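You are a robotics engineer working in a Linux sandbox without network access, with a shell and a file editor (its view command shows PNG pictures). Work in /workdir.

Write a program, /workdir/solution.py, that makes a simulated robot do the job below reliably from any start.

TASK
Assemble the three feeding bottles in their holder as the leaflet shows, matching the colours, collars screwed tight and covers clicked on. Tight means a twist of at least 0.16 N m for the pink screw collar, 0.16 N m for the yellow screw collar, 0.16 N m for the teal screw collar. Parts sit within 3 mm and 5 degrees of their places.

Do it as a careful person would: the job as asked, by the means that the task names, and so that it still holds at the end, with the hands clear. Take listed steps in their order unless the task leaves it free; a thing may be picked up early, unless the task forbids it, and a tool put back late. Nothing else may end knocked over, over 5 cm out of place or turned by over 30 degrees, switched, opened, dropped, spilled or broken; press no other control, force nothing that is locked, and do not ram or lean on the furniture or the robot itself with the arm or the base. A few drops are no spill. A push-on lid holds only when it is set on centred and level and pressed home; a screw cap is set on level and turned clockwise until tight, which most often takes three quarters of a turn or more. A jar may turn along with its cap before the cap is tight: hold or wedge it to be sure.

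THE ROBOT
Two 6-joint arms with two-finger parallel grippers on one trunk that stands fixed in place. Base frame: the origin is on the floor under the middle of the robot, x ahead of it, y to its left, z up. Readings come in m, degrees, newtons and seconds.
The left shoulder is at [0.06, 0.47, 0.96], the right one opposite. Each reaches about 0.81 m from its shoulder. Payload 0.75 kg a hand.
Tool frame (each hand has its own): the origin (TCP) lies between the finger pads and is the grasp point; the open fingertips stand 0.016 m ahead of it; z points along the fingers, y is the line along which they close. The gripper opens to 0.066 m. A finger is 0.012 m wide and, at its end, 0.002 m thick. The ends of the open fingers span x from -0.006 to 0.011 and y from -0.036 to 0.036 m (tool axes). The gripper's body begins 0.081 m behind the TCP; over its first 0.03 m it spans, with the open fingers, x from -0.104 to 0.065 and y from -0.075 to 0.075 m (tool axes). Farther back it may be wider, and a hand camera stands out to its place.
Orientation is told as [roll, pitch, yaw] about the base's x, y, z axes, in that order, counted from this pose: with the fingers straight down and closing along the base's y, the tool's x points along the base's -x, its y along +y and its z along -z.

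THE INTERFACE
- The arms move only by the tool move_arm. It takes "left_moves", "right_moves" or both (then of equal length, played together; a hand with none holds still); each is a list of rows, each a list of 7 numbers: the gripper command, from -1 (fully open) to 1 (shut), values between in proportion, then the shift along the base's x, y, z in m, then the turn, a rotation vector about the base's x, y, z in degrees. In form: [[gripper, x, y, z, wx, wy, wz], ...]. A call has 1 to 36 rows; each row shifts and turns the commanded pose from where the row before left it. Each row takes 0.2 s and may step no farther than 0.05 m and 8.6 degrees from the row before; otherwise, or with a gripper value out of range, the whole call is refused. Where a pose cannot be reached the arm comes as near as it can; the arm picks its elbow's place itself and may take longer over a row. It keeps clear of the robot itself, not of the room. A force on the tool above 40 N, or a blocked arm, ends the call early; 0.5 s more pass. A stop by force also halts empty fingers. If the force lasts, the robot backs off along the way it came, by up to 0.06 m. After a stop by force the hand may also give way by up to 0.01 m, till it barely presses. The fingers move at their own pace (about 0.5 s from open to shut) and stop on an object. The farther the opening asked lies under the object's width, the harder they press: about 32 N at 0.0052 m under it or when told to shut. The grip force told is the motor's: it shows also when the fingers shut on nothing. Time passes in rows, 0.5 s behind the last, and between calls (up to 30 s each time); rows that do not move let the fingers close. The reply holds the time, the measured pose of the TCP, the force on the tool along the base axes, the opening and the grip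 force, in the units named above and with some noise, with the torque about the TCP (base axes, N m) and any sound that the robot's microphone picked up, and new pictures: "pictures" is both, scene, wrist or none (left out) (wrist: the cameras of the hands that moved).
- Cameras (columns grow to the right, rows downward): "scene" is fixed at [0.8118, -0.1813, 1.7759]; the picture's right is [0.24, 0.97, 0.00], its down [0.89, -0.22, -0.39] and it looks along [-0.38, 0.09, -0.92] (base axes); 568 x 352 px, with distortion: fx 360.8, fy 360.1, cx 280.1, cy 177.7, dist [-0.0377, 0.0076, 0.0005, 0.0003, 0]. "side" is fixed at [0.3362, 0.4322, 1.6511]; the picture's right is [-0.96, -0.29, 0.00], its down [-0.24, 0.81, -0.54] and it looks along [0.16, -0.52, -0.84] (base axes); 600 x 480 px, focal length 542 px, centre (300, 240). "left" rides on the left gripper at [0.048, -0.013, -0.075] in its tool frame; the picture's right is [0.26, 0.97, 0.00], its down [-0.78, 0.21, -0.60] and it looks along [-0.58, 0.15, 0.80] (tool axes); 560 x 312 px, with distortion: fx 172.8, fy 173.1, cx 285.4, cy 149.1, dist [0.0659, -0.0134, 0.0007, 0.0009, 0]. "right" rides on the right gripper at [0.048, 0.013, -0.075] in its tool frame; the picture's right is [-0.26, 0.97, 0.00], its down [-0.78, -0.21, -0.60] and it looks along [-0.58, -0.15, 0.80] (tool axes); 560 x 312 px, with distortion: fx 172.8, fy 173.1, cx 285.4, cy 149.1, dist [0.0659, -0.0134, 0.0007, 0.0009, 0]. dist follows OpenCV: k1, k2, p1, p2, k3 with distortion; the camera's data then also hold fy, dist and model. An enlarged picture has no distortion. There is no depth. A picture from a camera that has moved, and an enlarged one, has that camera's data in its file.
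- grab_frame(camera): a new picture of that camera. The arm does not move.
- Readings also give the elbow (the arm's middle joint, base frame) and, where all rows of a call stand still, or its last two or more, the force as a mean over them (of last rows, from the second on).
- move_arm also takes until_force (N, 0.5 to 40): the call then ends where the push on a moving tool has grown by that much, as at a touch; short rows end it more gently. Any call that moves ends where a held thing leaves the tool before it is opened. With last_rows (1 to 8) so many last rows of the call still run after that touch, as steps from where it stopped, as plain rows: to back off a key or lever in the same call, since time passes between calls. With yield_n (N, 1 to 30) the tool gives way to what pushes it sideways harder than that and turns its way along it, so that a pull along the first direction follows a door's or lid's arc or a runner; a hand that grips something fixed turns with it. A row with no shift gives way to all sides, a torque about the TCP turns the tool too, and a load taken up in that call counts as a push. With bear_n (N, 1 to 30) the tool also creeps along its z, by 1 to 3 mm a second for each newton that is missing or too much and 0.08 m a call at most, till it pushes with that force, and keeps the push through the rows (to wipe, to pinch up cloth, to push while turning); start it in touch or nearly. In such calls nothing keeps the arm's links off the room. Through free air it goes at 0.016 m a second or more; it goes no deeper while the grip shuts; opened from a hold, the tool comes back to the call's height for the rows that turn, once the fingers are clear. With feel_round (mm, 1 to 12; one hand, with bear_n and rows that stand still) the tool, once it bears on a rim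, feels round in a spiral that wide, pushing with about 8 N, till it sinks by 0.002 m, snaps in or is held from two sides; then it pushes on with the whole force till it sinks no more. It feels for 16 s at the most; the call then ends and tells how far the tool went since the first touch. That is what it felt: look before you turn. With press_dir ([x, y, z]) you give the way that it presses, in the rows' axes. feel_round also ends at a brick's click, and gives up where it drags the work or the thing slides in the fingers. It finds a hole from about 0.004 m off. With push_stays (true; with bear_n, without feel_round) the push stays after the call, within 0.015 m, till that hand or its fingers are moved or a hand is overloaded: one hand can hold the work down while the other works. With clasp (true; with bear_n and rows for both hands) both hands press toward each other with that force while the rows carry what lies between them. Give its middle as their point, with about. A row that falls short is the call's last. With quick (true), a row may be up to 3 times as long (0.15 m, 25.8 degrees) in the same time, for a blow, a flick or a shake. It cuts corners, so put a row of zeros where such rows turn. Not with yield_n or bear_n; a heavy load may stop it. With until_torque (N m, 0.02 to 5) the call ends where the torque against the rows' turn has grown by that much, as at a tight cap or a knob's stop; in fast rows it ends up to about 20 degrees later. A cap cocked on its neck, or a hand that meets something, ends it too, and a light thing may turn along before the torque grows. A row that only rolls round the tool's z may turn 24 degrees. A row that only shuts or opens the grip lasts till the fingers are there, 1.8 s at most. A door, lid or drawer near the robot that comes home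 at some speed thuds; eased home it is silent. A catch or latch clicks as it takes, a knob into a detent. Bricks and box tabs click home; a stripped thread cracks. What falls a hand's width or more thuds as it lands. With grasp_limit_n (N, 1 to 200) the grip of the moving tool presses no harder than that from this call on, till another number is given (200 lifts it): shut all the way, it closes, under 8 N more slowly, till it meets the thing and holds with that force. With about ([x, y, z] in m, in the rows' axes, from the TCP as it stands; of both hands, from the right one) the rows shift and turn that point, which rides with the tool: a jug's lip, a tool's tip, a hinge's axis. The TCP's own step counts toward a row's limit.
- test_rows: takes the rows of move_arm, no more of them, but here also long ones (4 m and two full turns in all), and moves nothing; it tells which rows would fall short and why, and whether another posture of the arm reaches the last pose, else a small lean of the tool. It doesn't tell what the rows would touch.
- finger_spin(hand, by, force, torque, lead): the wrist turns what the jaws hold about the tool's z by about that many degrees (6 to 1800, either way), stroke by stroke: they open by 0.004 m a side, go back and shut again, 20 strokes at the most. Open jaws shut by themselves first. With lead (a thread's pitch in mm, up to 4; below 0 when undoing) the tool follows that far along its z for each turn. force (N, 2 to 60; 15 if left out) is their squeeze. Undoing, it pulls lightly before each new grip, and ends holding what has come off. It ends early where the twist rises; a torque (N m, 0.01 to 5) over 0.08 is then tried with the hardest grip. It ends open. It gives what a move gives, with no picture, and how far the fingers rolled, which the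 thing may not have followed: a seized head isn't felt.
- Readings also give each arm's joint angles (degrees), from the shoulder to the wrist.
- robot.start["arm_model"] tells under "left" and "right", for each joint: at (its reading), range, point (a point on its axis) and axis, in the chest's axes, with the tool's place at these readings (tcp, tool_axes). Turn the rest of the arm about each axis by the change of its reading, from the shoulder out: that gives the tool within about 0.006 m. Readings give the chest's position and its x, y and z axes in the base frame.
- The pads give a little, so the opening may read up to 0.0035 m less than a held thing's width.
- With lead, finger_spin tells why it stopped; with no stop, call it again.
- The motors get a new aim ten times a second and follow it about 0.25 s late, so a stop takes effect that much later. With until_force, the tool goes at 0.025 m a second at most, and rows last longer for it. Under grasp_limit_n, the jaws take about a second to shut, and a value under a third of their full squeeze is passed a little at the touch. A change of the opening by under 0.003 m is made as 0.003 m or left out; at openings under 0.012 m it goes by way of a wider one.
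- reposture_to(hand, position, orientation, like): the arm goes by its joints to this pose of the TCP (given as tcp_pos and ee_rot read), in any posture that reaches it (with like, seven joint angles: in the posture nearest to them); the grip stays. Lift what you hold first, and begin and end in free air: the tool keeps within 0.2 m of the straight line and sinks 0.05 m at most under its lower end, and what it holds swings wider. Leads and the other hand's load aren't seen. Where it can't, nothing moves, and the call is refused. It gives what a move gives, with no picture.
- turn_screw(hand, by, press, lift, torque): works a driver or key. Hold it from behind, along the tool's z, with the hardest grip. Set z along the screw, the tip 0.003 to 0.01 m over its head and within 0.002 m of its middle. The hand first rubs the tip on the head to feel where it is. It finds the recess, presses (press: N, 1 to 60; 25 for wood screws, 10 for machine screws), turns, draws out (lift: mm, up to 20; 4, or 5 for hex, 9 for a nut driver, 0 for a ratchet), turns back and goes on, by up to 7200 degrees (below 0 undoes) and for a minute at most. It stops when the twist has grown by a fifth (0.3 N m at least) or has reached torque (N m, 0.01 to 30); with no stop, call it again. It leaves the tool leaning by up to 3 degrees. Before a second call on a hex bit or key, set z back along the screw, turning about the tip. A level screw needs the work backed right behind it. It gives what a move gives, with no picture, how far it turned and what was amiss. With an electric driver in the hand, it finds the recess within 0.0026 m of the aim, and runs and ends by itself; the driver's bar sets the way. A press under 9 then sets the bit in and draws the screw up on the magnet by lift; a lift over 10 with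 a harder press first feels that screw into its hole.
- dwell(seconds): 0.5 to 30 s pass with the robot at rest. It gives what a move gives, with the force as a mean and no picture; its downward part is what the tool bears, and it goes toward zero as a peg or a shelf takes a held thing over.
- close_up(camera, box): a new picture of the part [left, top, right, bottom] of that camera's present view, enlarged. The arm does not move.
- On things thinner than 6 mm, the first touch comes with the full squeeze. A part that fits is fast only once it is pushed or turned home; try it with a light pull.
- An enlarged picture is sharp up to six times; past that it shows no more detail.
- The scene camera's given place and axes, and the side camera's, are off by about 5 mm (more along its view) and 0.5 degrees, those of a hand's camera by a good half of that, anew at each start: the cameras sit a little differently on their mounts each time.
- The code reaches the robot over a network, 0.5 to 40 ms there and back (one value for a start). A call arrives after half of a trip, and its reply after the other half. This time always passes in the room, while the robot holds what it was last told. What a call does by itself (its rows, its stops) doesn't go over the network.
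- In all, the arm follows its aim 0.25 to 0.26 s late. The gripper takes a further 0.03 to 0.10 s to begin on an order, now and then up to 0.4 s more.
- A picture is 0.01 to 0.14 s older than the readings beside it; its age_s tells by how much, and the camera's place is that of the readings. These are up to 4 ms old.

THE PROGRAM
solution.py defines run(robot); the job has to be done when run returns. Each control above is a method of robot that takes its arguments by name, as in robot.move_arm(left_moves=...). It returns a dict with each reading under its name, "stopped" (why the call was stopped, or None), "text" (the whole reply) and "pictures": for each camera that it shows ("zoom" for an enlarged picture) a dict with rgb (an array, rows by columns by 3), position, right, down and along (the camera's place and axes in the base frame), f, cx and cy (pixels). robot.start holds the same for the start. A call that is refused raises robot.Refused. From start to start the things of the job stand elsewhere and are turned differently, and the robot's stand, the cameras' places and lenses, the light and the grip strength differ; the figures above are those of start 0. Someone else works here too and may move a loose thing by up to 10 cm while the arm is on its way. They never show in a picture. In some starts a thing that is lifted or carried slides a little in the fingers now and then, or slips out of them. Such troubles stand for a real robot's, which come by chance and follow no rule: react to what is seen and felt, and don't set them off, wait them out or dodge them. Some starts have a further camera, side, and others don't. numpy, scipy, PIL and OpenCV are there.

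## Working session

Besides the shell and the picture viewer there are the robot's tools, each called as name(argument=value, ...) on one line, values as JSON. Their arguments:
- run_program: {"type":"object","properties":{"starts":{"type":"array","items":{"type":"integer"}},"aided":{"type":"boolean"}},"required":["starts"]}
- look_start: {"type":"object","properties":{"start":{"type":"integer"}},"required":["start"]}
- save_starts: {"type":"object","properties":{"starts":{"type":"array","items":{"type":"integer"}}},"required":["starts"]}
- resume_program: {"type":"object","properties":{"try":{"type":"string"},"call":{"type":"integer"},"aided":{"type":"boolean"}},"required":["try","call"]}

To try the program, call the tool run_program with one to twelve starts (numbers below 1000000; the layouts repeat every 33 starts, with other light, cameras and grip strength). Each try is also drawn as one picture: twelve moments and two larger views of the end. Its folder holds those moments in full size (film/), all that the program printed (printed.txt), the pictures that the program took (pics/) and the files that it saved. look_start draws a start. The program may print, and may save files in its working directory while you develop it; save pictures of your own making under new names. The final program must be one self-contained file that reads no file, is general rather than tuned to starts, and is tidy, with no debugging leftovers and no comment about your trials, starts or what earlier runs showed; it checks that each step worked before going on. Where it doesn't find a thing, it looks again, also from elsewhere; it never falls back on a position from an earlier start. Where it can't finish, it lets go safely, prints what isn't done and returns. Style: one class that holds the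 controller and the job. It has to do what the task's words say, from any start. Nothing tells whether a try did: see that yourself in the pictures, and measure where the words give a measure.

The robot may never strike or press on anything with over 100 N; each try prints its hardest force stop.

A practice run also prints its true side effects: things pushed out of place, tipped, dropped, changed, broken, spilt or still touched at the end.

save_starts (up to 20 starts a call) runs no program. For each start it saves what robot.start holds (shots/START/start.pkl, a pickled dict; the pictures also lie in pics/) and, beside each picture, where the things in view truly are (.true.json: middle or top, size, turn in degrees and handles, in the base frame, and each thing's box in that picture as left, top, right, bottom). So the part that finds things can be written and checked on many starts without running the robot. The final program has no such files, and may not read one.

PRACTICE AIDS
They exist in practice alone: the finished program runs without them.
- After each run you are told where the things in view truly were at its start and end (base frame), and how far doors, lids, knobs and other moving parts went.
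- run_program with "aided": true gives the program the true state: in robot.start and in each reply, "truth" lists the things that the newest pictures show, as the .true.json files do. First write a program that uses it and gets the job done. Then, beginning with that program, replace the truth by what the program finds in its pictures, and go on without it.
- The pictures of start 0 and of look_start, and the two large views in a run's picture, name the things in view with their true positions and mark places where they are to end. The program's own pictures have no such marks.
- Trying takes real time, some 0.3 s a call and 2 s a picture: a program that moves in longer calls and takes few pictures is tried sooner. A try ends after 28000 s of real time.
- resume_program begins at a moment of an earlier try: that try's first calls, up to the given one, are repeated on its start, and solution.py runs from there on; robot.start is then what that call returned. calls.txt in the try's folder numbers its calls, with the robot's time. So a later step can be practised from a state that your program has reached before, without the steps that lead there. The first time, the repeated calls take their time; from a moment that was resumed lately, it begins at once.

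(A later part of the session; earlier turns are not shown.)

View /workdir/dev/v/m.png

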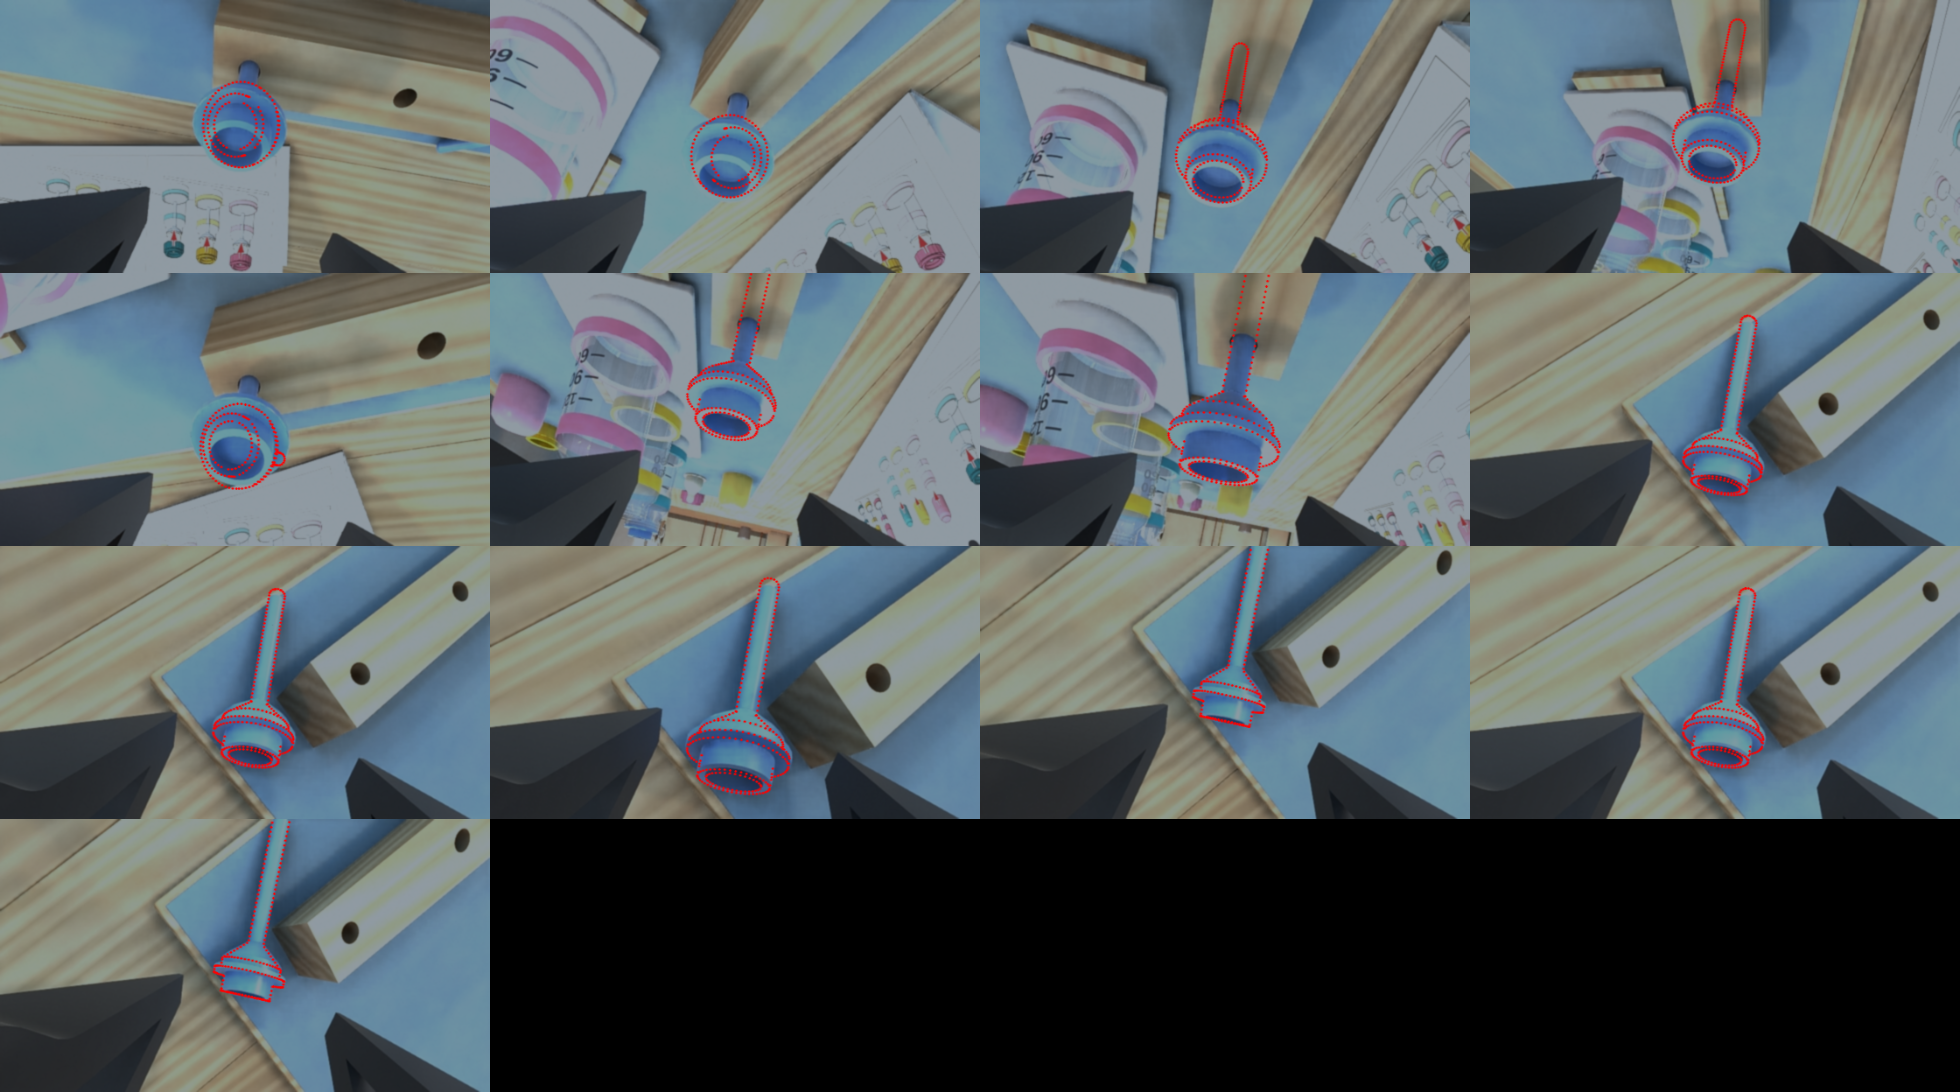

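```bash
cd /workdir/dev; wc -l src/* ; cat src/80_act.py
```

```text
   126 src/10_geometry.py
    60 src/20_colours.py
   122 src/30_shapes.py
   572 src/40_vision.py
   139 src/50_hand.py
   407 src/60_job.py
   238 src/70_plan.py
   537 src/80_act.py
  2201 total

    # ---- seeing single parts

    def neighbours(self, T, without=()):
        return [(shape, pose) for shape, pose in self.bodies(without) if norm(pose[:3, 3] - T[:3, 3]) < 0.18]

    def locate(self, arm, part, radius):
        """Measure where a loose part is, within a distance of where it was last seen."""
        view = self.hand_view(arm, apply(part.T, part.shape.skin), radius + 0.008)
        others = self.neighbours(part.T, [part])
        finds = [sharpen([view], part.shape, part.T, rest_spread(part.T), others, 6 if radius else 2.5)]
        if radius:
            place = apply(part.T, part.shape.anchor)
            finds += fit_part([view], part.kind, part.shape, place, radius, self.board, others)
        best = max(finds, key=lambda find: find.support * (find.share + 1))
        self.note("locate", part.kind, view, [(part.shape, best.T)], part.T, best.share, best.support)
        if best.support < 0.5 or best.support + best.share < 0.62:
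            raise RuntimeError(f"a {part.kind} is not where it was seen")
        part.T = respun(best.T, part.T)

    def find_again(self, part, shift):
        """Measure with the fixed cameras where a loose part is that has been pushed by about so much."""
        views = [self.overview(camera) for camera in self.fixed_cameras]
        finds = fit_part(views, part.kind, part.shape, apply(part.T, part.shape.anchor) + shift, 0.035, self.board)
        if not finds or finds[0].quality < 0.1:
            raise RuntimeError(f"a {part.kind} is not where it was pushed")
        part.T = finds[0].T
        self.note("found again", finds[0].quality, apply(inverse(self.board) @ part.T, np.outer([0, 0.087], UP)).ravel() / MM)

    def holds(self, arm):
        """Whether a part that was taken still keeps the fingers apart."""
        return arm.held is not None and self.finger_gap(arm) > 2.5 * MM

    def held_pose(self, arm):
        return self.tool(arm) @ inverse(arm.held.grasp)

    def inspect(self, arm, also=np.zeros((0, 3))):
        """Measure how the held part sits in the fingers. Returns the view, which also shows the points given."""
        part = arm.held
        if not self.holds(arm):
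            raise RuntimeError(f"a {part.kind} is not in the fingers")
        view = self.hand_view(arm, np.vstack([apply(self.held_pose(arm), part.shape.skin), also]), 0.008)
        T = view.tool @ inverse(part.grasp)
        best = fit_held(view, part.kind, part.shape, T, self.finger_gap(arm), self.neighbours(T))
        if best.support < 0.55:
            view = self.hand_view(arm)
            best = fit_held(view, part.kind, part.shape, T, self.finger_gap(arm), self.neighbours(T))
        self.note("inspect", part.kind, view, [(part.shape, best.T)], T, best.squash, best.support)
        part.recognised, part.width = best.support > 0.5, max(part.width, self.finger_gap(arm))
        if part.recognised:
            part.grasp = inverse(respun(best.T, T)) @ view.tool
        return view

    def sight_stack(self, view, colour, foot, others=()):
        """Where a bottle, or its empty ring, is in a view: the foot straight under its top, should it lean a little."""
        members = [(part.shape, part.level) for part in self.stacks[colour]] or [(SHAPES["ring", colour], 0)]
        top = UP * max(height + shape.height for shape, height in members)
        foot = frame([*foot[:2, 3], self.ring_pose(colour)[2, 3]], self.board[:3, :3])
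        model, widths = stack_edges(members, others), search_widths([view], apply(foot, top), 4)
        fit = align([view], model, foot, top, [0.003] * 3 + [0.01] * 3, widths, 0.25 * MM)
        if self.stacks[colour] and fit.support < 0.6:
            ring = self.ring_pose(colour)
            leaning = max((align([view], model, ring @ turn(2, heading * DEG) @ turn(1, 2.5 * DEG), np.zeros(3),
                                 [0.002] * 3 + [0.04] * 3, widths, 0.25 * MM) for heading in range(0, 360, 45)),
                          key=lambda fit: fit.support)
            fit = leaning if leaning.support > fit.support + 0.12 else fit
        self.note("stack", colour, view, [(shape, fit.T @ frame(UP * height)) for shape, height in members], foot, fit.count, fit.support)
        return frame(apply(fit.T, top) - top, self.board[:3, :3]) if fit.support > 0.3 else foot

    def sight(self, arm, colour, foot, audit=False):
        """Measure, in one picture, the held part in the fingers and the stack under it. Returns the stack's foot.

        An audit makes sure that the stack's top part is still there.
        """
        part = arm.held
        view = self.inspect(arm, apply(foot, circle(0.028, {"bottle": 0.012, "tube": 0.07}.get(part.kind, 0.09), 12)))
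        if not part.recognised:
            raise RuntimeError(f"a {part.kind} sits oddly in the fingers")
        held = [(part.shape, self.held_pose(arm))]
        foot = self.sight_stack(view, colour, foot, held)
        if audit:
            top = self.stacks[colour][-1]
            hide(view, apply(held[0][1], part.shape.skin))
            find = sharpen([view], top.shape, foot @ frame(UP * top.level), [MM] * 3 + [0.02] * 3,
                           held + self.neighbours(foot, [top]), 1.5)
            self.note("audit", top.kind, find.share, find.support)
            if find.share < -0.15 and find.support < 0.82:
                self.stacks[colour].pop()
                self.unsure.add(colour)
                raise RuntimeError(f"the {top.kind} of the {colour} bottle is not in its place any more")
        return foot

    def check_place(self, arm, part, colour, foot, rest, enough=0.8):
        """Look for a part that is not yet counted to a stack on top of it; it should rest so high over its place.

        It is added to the stack if it sits well, and to the loose parts if it sits askew. Returns whether it sits well.
        """
        part.level = SEATS[part.kind][0] * MM + rest
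        part.T = foot @ frame(UP * part.level)
        view = self.hand_view(arm, apply(part.T, part.shape.skin), 0.016)
        place = self.sight_stack(view, colour, foot, [(part.shape, part.T)]) @ frame(UP * part.level)
        others, finds = self.neighbours(place), []
        enough -= 0.12 * (part.kind in ("bottle", "tube"))
        for tilt, heights, widest in ((0, (0, 4, 8, -4), 4), (12, (4,), 4), (24, (7,), 6), (38, (12,), 6)):
            if not any(find.support > enough + 0.07 and find.share > 0.2 for find in finds):
                starts = [place @ frame(UP * height * MM) @ turn(2, heading * DEG) @ turn(1, tilt * DEG)
                          for height in heights for heading in range(0, 360 if tilt else 1, 45)]
                finds += [sharpen([view], part.shape, start, [0.003] * 3 + [0.1] * 3, others, widest)
                          for start in starts]
        best = max(finds, key=lambda find: find.support + 0.3 * find.share + 0.02 * (find is finds[0]))
        self.note("seated", part.kind, view, [(part.shape, best.T)], place, best.share, best.support)
        if best.support < 0.55 or best.share < 0:
            return False
        off = apply(inverse(place) @ best.T, part.shape.anchor) - part.shape.anchor
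        if norm(off[:2]) > 4 * MM or off[2] > 4.5 * MM or best.T[2, 2] < np.cos(5 * DEG) or best.support < enough:
            part.T, part.quality = best.T, np.inf
            self.loose.append(part)
            return False
        self.add_to_stack(part, colour)
        return True

    def add_to_stack(self, part, colour):
        part.T = self.ring_pose(colour) @ frame(UP * part.level)
        self.stacks[colour].append(part)
        self.unsure.discard(colour)

    # ---- taking and setting down

    def hover_posture(self, arm, T, distance):
        """The posture that holds the tool a distance back from T, leaning outward if the arm is too short for that."""
        T, leans = backed_off(T, distance), np.arange(0, 31, 2) * DEG
        axis = unit(np.cross(T[:3, 3] - arm.shoulder, UP))
        options = self.joints_for(arm, np.array([frame(T[:3, 3], rotation(axis * lean) @ T[:3, :3]) for lean in leans]))
        return options[np.argmin(np.minimum(strain(options), 50) + leans / (1.5 * DEG) + 99 * np.isnan(options).any(1))]

    def pick(self, part, colour, plan):
        """Take a loose part that is meant for a ring. Returns the plan that it was in the end taken by."""
        for attempt in range(1, 5):
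            arm, expected = plan.arm, part.T
            self.note("plan", arm.name, plan.cost, plan.direct, plan.width / MM, angle_between(plan.pose[:3, 2], -part.T[:3, 2]) / DEG)
            arm.gap = opening(plan.width, plan.margin)
            self.travel(arm, self.hover_posture(arm, plan.pose, 0.065))
            self.locate(arm, part, 0.012)
            change = difference(part.T @ frame(part.shape.anchor), expected @ frame(part.shape.anchor))
            if norm(change[:3]) < attempt * 4 * MM and norm(change[3:]) < attempt * 5 * DEG:
                break
            plan = self.plan_pick(part, colour)
            if plan is None:
                raise RuntimeError(f"there is no way to take hold of a {part.kind}")
        else:
            raise RuntimeError(f"a {part.kind} does not keep still")
        hold = inverse(expected) @ plan.pose
        self.move_line(arm, backed_off(part.T @ hold, 0.025))
        self.locate(arm, part, 0)
        self.move_line(arm, part.T @ hold, 0.008)
        self.settle(arm, part.T @ hold, 1.5 * MM, 1.5 * MM, 3)
        self.set_gap(arm, 0, grasp_limit_n=GRIP_FORCES[part.kind])
        self.note("gripped", self.finger_gap(arm) / MM, self.reading[arm.name + "_gripper_force"], difference(self.tool(arm), part.T @ hold)[:3] / MM)
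        if not max(plan.width - 0.018, 2.5 * MM) < self.finger_gap(arm) < plan.width + 0.014:
            raise RuntimeError(f"the fingers do not meet a {part.kind}")
        self.loose = [other for other in self.loose if other is not part]
        part.grasp, part.width = inverse(part.T) @ self.tool(arm), plan.width
        arm.held = part
        self.set_gap(arm, 0)
        self.lift_clear(arm)
        self.inspect(arm)
        return plan

    def lift_clear(self, arm):
        """Lift the held part out of whatever it stands in."""
        heights = np.arange(0.03, 0.11, 0.01)
        room = self.clearance(frame(UP * heights[:, None]) @ self.tool(arm), self.load_points(arm))
        self.lift(arm, heights[np.argmax(np.minimum(room, 3 * MM))])

    def lower(self, arm, T):
        """Go down to a pose in short steps, but no farther than to where the load rests on something."""
        start = self.tool(arm)
        way = difference(T, start)
        for share in np.linspace(0, 1, int(norm(way[:3]) / 0.009) + 2)[1:]:
            if not self.bears(arm):
                self.move_through(arm, [displaced(start, way * share)], blind=True)
        if not self.bears(arm):
            self.settle(arm, T, 3 * MM, 1.5 * MM)
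        if self.bears(arm):
            self.relax(arm)

    def let_go(self, arm, width):
        """Open the fingers and draw back."""
        self.set_gap(arm, opening(width, LEAVING_MARGIN))
        arm.held = None
        self.move_line(arm, self.tool(arm, self.hover_posture(arm, self.tool(arm), 0.04)), 0.01)

    def set_aside(self, arm, colour):
        """Put the held part down on the mat, so that it can be taken in a better way."""
        part = arm.held
        finishes = [(other, self.seat_costs(other, part.kind, colour)) for other in self.arms]
        for _ in range(3):
            grasp = part.grasp
            offer = arm, grasp_table(grasp, part.width), np.zeros(1)
            stance = self.best_stance(part, [offer], finishes) or self.any_stance(arm)
            if stance is None:
                raise RuntimeError(f"there is no room to set down a {part.kind}")
            self.note("aside", stance.cost, stance.rest[:3, 3], stance.rest[:3, 2])
            self.travel(arm, self.joints_for(arm, frame(UP * (0.03 if part.recognised else 0.06)) @ stance.pose))
            self.inspect(arm)
            if angle_between(inverse(grasp)[:3, 2], inverse(part.grasp)[:3, 2]) < 6 * DEG:
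                break
        self.lower(arm, stance.pose @ inverse(grasp) @ part.grasp)
        part.T = stance.rest
        self.loose.append(part)
        self.let_go(arm, part.width)

    def rake(self, arm, tube, colour):
        """With the stem of the held tube, push a tube along its length out of a corner where no finger gets at it."""
        if self.cost_when_raked(tube, colour, 0) < CORNERED or self.cost_when_raked(tube, colour, 3) > FREED:
            return
        for _ in range(5):
            plan, grasp = self.plan_rake(arm, tube), arm.held.grasp
            if plan is None:
                return
            self.note("rake", plan.way, np.degrees(self.joints_for(arm, plan.pose)))
            self.travel(arm, self.joints_for(arm, frame(UP * 0.06) @ plan.pose))
            self.inspect(arm)
            pose = frame(apply(plan.pose, inverse(grasp)[:3, 3] - inverse(arm.held.grasp)[:3, 3]), plan.pose[:3, :3])
            for height in (0.04, 0):
                self.move_line(arm, frame(UP * height) @ pose, 0.006)
                self.settle(arm, frame(UP * height) @ pose, 1.5 * MM, 2.5 * MM)
            self.note("rake down", apply(inverse(self.board), self.held_pose(arm)[:3, 3]) / MM, self.reading[arm.name + "_ft_force"])
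            self.move_line(arm, frame(plan.way * (RAKE_GAP + RAKE_PUSH - 0.005)) @ pose, 0.003)
            self.note("rake end", apply(inverse(self.board), self.held_pose(arm)[:3, 3]) / MM, self.reading[arm.name + "_ft_force"])
            self.move_line(arm, frame(-plan.way * 0.006) @ self.tool(arm), 0.003)
            self.lift(arm, 0.05)
            self.park(arm)
            self.find_again(tube, plan.way * RAKE_PUSH * 0.7)
            if self.cost_when_raked(tube, colour, 0) < FREED:
                return

    def seat(self, arm, colour):
        """Bring the held part to its place on a ring's stack, or set it aside if its grasp does not allow that."""
        part, foot, way = arm.held, self.ring_pose(colour), self.plan_seat(arm, colour)
        height, clear, line_up, _, entered, drop = np.array(SEATS[part.kind]) * MM
        if way is None:
            return self.set_aside(arm, colour)
        self.note("seat cost", len(way), np.degrees(np.arccos(-(way[[0, -1]] @ part.grasp)[:, 2, 2])))

        def pose(stage, lift=0.0):
            return foot @ frame(UP * (height + lift)) @ way[stage] @ part.grasp

        def above():
            return self.held_pose(arm)[2, 3] - foot[2, 3] - height

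        self.travel(arm, self.joints_for(arm, pose(0, clear - line_up)))
        foot = self.sight(arm, colour, foot, audit=part.kind in ("teat", "collar"))
        self.unsure.add(colour)
< truncated lines 265-269 >
...), {"bottle": 1.5, "tube": 2}.get(part.kind, 0.9) * MM)
            self.note("lined", difference(self.tool(arm), pose(0)) / np.repeat([MM, DEG], 3))
            self.move_line(arm, pose(1), 0.003)
            if len(way) > 2:
                self.settle(arm, pose(1), 1.5 * MM, 1.8 * MM, 2)
                self.note("dipped", difference(self.tool(arm), pose(1)) / np.repeat([MM, DEG], 3), self.reading[arm.name + "_ft_force"])
                self.settle(arm, pose(2), 0.8 * MM, 3 * MM, 2)
                self.note("hooked", difference(self.tool(arm), pose(2)) / np.repeat([MM, DEG], 3), self.reading[arm.name + "_ft_force"])
                self.move_line(arm, pose(3), 0.002)
            foot = self.sight(arm, colour, foot)
            self.note("down", np.r_[difference(self.tool(arm), pose(-1))[:2], above()] / MM, self.reading[arm.name + "_ft_force"])
            if above() > entered or self.bears(arm):
                self.relax(arm)
                self.note("relaxed", above() / MM)
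            if above() < entered or self.clicked:
                break
            self.lift(arm, max(line_up - above(), 0))
        else:
            raise RuntimeError(f"the {part.kind} does not go onto the {colour} bottle's place")
        if above() > drop:
            self.move_line(arm, frame(UP * (drop - above())) @ self.tool(arm), 0.004)
            if self.bears(arm):
                self.relax(arm)
        self.let_go(arm, part.width)
        part.fast, part.turned, part.level = part.kind not in ("collar", "cover"), 0.0, height
        if part.kind == "cover" and self.clicked:
            part.fast = True
            self.add_to_stack(part, colour)
        elif not self.check_place(arm, part, colour, foot, THREAD_DEPTH * (part.kind == "collar")):
            raise RuntimeError(f"the {part.kind} of the {colour} bottle does not sit well")

    # ---- screwing and pressing

    def stroke(self, plan, foot, level):
        """Grip a collar and turn it clockwise, with its bottle pressed down and, as planned, tipped to wedge it.

        Returns how far it turned, and whether the twist then showed it to be tight.
        """
        arm, place = plan.arm, frame(UP * level) @ turn(2, plan.first)
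        self.settle(arm, foot @ place @ plan.hold, MM, 2 * MM, 2)
        self.set_gap(arm, 0, grasp_limit_n=200)
        if abs(self.finger_gap(arm) / MM - GRIPS["collar"][0][2]) > 4:
            raise RuntimeError("the fingers do not meet the collar")
        grasp, q = inverse(foot @ place) @ self.tool(arm), self.joints(arm)
        lead = dead_band(q) * [0, 1, 1, 0, 0, 0] * np.sign(bend(q, -UP))
        down, side = -(11 if plan.lean else 13) * UP, plan.way * 18 * plan.lean
        shares = np.linspace(0, 1, 5 if plan.lean else 1)

        def pose(turned, share=1.0):
            return tipped(foot, plan.way, share * plan.lean) @ place @ turn(2, -turned) @ grasp

        self.move_through(arm, [pose(0, share) for share in shares], down + np.outer(shares, side), lead=lead)
        self.note("leaning", difference(self.tool(arm), pose(0)) / np.repeat([MM, DEG], 3), self.reading[arm.name + "_ft_force"])
        self.note("truth", foot)
        sweep, turned, twists = plan.first - plan.last, 0.0, [0.0, 0.0]
        while turned < sweep and min(twists[-2:]) < TIGHT_TWIST:
            step = (5 if twists[-1] < TIGHT_TWIST / 2 else 2.5) * DEG if plan.lean else sweep
            angles = np.linspace(turned, min(turned + step, sweep), int(step / (7 * DEG)) + 2)[1:]
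            self.move_through(arm, [pose(angle) for angle in angles], down + side, blind=True, lead=lead)
            twists.append(self.reading[arm.name + "_moment"] @ tipped(foot, plan.way, plan.lean)[:3, 2])
            turned = angles[-1]
        self.note("stroke", plan.lean / DEG, turned / DEG, difference(self.tool(arm), pose(turned)) / np.repeat([MM, DEG], 3), self.reading[arm.name + "_ft_force"], np.round(twists[2:], 2))
        self.note("truth", foot)
        if plan.lean:
            self.move_through(arm, [pose(turned, share) for share in shares[::-1]], down / 2, blind=True, lead=lead)
        self.relax(arm, lead / 3)
        self.set_gap(arm, opening(GRIPS["collar"][0][2] * MM, STROKE_MARGIN))
        self.note("truth", foot)
        return turned, min(twists[-2:]) >= TIGHT_TWIST

    def screw(self, colour):
        """Run a collar down its thread, then wedge the bottle and turn on until the twist is high enough."""
        collar, foot, tight = self.stacks[colour][-1], self.ring_pose(colour), False
        width, seat = GRIPS["collar"][0][2] * MM, SEATS["collar"][0] * MM
        for lean in (0, *WEDGE_TILTS):
            plan, turned = self.plan_strokes(colour, lean), 0.0
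            arm, goal = plan.arm, collar.turned + 110 * DEG if lean else THREAD_TURN - 25 * DEG
            self.note("strokes", arm.name, plan.first / DEG, plan.last / DEG, plan.cost, plan.way, np.degrees(np.arccos(-plan.hold[2, 2])))

            def pose(angle):
                return foot @ frame(UP * collar.level) @ turn(2, plan.first - angle) @ plan.hold

            arm.gap = opening(width, LEAVING_MARGIN)
            self.travel(arm, self.hover_posture(arm, pose(0), 0.04))
            foot = self.sight_stack(self.hand_view(arm, apply(collar.T, collar.shape.skin), 0.02), colour, foot)
            self.settle(arm, self.tool(arm, self.hover_posture(arm, pose(0), 0.025)), 1.5 * MM, 5 * MM, 2)
            while collar.turned < goal and not tight:
                self.move_line(arm, pose(turned), 0.008)
                way_back = np.linspace(turned, 0, int(turned / (8 * DEG)) + 2)[1:]
                self.move_through(arm, [pose(angle) for angle in way_back])
                foot = self.sight_stack(self.hand_view(arm, apply(collar.T, collar.shape.skin), 0.02), colour, foot)
                turned, tight = self.stroke(plan, foot, collar.level)
                collar.turned += turned
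                collar.level = seat + THREAD_DEPTH * max(1 - collar.turned / THREAD_TURN, 0)
            self.let_go(arm, width)
            if tight:
                break
        else:
            raise RuntimeError(f"the {colour} collar does not get tight")
        self.unsure.add(colour)
        collar.fast = self.check_place(arm, self.stacks[colour].pop(), colour, foot, 0, 0.65)
        if not collar.fast:
            raise RuntimeError(f"the {colour} collar is not down on its bottle")

    def hover_over_stack(self, kind, colour):
        """Bring the arm that can best work there over the place of a part in a stack. Returns the arm."""
        holds = grasps(kind)
        holds = holds[holds.suits & (holds.slant > 17 * DEG) & (holds.slant < 62 * DEG)]
        options = []
        for arm in self.arms:
            cost, poses = self.rate(arm, self.seat_pose(kind, colour), holds, LEAVING_MARGIN, self.bodies(), (0, 0.05))
            best = np.unravel_index(np.argmin(cost + holds.slant), cost.shape)
            options.append((cost[best] + holds.slant[best[1]], arm, poses[best]))
        cost, arm, pose = min(options, key=lambda option: option[0])
        if not np.isfinite(cost):
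            raise RuntimeError(f"no hand gets to the {colour} bottle")
        arm.gap = opening(holds.width[0], LEAVING_MARGIN)
        self.travel(arm, self.hover_posture(arm, pose, 0.05))
        return arm

    def press(self, colour):
        """Press a cover down with the shut fingertips until it clicks."""
        cover, foot = self.stacks[colour][-1], self.ring_pose(colour)
        arm = self.hover_over_stack("cover", colour)
        attitude, top = self.tool(arm)[:3, :3], UP * (cover.level + cover.shape.height)

        def pose(above):
            return frame(apply(foot, top) + UP * above, attitude) @ frame([-0.005, 0, -0.016])

        self.lift(arm, max(pose(0.015)[2, 3] - self.tool(arm)[2, 3], 0))
        arm.gap = 0.002
        self.move_line(arm, pose(0.012))
        foot = self.sight_stack(self.hand_view(arm, apply(cover.T, cover.shape.skin), 0.02), colour, foot)
        self.settle(arm, pose(0.008), 1.5 * MM)
        self.move_line(arm, pose(0), 0.004)
        drift, self.clicked = np.zeros(6), False
        for force in range(6, 60, 5):
            self.move_through(arm, [displaced(pose(0), -drift)], -force * UP, blind=True)
            drift += difference(self.tool(arm), pose(0)) * [0.7, 0.7, 0, 0.7, 0.7, 0]
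            self.note("press", force, difference(self.tool(arm), pose(0)) / np.repeat([MM, DEG], 3), self.reading[arm.name + "_ft_force"], self.clicked)
            missed = self.tool(arm)[2, 3] < pose(-0.009)[2, 3]
            if self.clicked or missed or norm(self.reading[arm.name + "_ft_force"]) > 34:
                break
        self.relax(arm)
        self.lift(arm, 0.03)
        cover.fast = self.clicked
        if not cover.fast:
            self.loose.append(self.stacks[colour].pop())
            self.unsure.add(colour)
            raise RuntimeError(f"the {colour} cover does not click")

    # ---- the job

    def undone(self, kind):
        """The colours of the bottles for which that step is still to be done."""
        index = STEPS.index(kind)
        return [colour for colour, stack in self.stacks.items() if len(stack) <= index or not stack[index].fast]

    def advance(self, kind):
        """Do the next thing for a step: fasten a part that is in its place, or fetch one."""
        for colour in self.undone(kind):
            if len(self.stacks[colour]) > STEPS.index(kind):
                return self.screw(colour) if kind == "collar" else self.press(colour)
        parts = [part for part in self.loose if part.kind == kind]
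        leftward = sum(apply(inverse(self.board), part.T[:3, 3])[1] for part in parts) > 0
        for detours in (False, True):
            for colour in self.undone(kind)[::-1 if leftward else 1]:
                plans = [(self.plan_pick(part, colour, detours), part)
                         for part in parts if part.colour in (None, colour)]
                plans = [(plan, part) for plan, part in plans if plan and (detours or plan.cost < 4.5)]
                if plans:
                    plan, part = min(plans, key=lambda option: option[0].cost)
                    self.failed_grasps.append(plan.pose)
                    plan = self.pick(part, colour, plan)
                    self.failed_grasps.pop()
                    for other in parts:
                        if kind == "tube" and other is not part and abs(other.T[2, 2]) < 0.5:
                            self.rake(plan.arm, other, colour)
                    return self.seat(plan.arm, colour) if plan.direct else self.set_aside(plan.arm, colour)
        raise RuntimeError(f"no {kind} is to be seen within reach")

    def free_hands(self):
        """After a mishap: stop pressing, set down what a hand still holds, and draw back."""
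        for arm in self.arms:
            self.relax(arm)
            if self.holds(arm):
                self.inspect(arm)
                self.lift_clear(arm)
                self.set_aside(arm, arm.held.colour or self.undone(arm.held.kind)[0])
            elif self.tool(arm)[2, 3] < self.board[2, 3] + 0.18:
                arm.held = None
                self.set_gap(arm, min(self.finger_gap(arm) + 2 * LEAVING_MARGIN, FULL_GAP))
                self.lift(arm, 0.05)
            arm.held = None

    def take_stock(self, kind, closely=False):
        """Find the parts for a step, also on the stacks where one may be. Look more closely if any is missing."""
        def missing(own):
            found = [part for part in self.loose if (part.kind, part.colour) == (kind, own)]
            count = self.still_wanted().count((kind, own)) - len(found)
            if count < 0:
                weakest = min(found, key=lambda part: part.quality)
                self.loose = [part for part in self.loose if part is not weakest]
            return count > 0

        self.survey(kind if closely else None)
        owns = {colour: None if kind in ("tube", "teat") else colour for colour in self.undone(kind)}
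        for colour, own in owns.items():
            if len(self.stacks[colour]) == STEPS.index(kind) and (colour in self.unsure or closely and missing(own)):
                part = Record(kind=kind, colour=own, shape=SHAPES[kind, own], fast=kind not in ("collar", "cover"),
                              turned=0.0)
                count = len(self.loose)
                self.check_place(self.hover_over_stack(kind, colour), part, colour, self.ring_pose(colour),
                                 THREAD_DEPTH * (kind == "collar"), 0.68)
                if len(self.loose) == count:
                    self.unsure.discard(colour)
        if any([missing(own) for own in owns.values()]) and not closely:
            self.take_stock(kind, True)

    def next_step(self):
        return next((kind for kind in STEPS if self.undone(kind)), None)

    def assemble(self):
        """Do the leaflet's steps in order, each for all three bottles, going on after mishaps."""
        record, idle, surveyed = 0, 0, None
        while kind := self.next_step():
            try:
                if surveyed != kind:
                    self.free_hands()
                    self.take_stock(kind, closely=idle > 3)
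                    surveyed = kind
                if self.undone(kind):
                    self.advance(kind)
            except self.MISHAPS as mishap:
                print(f"Trying again: {mishap}")
                self.note("mishap", mishap)
                surveyed = None
            done = sum(part.fast for part in self.placed())
            record, idle = max(record, done), 0 if done > record else idle + 1
            self.note("mark", f"{kind} {len(self.undone(kind))}")
            if idle > 12:
                raise RuntimeError(f"the {kind}s do not get into their places")

    def prepare(self):
        for arm in self.arms:
            self.park(arm)
        self.find_board()
        for arm in self.arms:
            self.calibrate(arm)
        self.note("mark", "calibrated")

    def withdraw(self):
        """Set down whatever is still held and take both hands away."""
        for _ in range(3):
            try:
                if any(arm.held for arm in self.arms) or self.placed() and self.next_step():
                    self.free_hands()
                for arm in self.arms:
                    self.park(arm)
                return
            except self.MISHAPS as mishap:
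                print(f"While drawing back: {mishap}")

    def run(self):
        try:
            self.prepare()
            self.assemble()
        except self.MISHAPS as mishap:
            print(f"Giving up: {mishap}")
        self.withdraw()
        for kind in STEPS:
            for colour in self.undone(kind):
                print(f"Not done: the step '{kind}' of the {colour} bottle.")
        if not self.next_step():
            print("All three bottles are assembled.")


def run(robot):
    BottleJob(robot).run()
```

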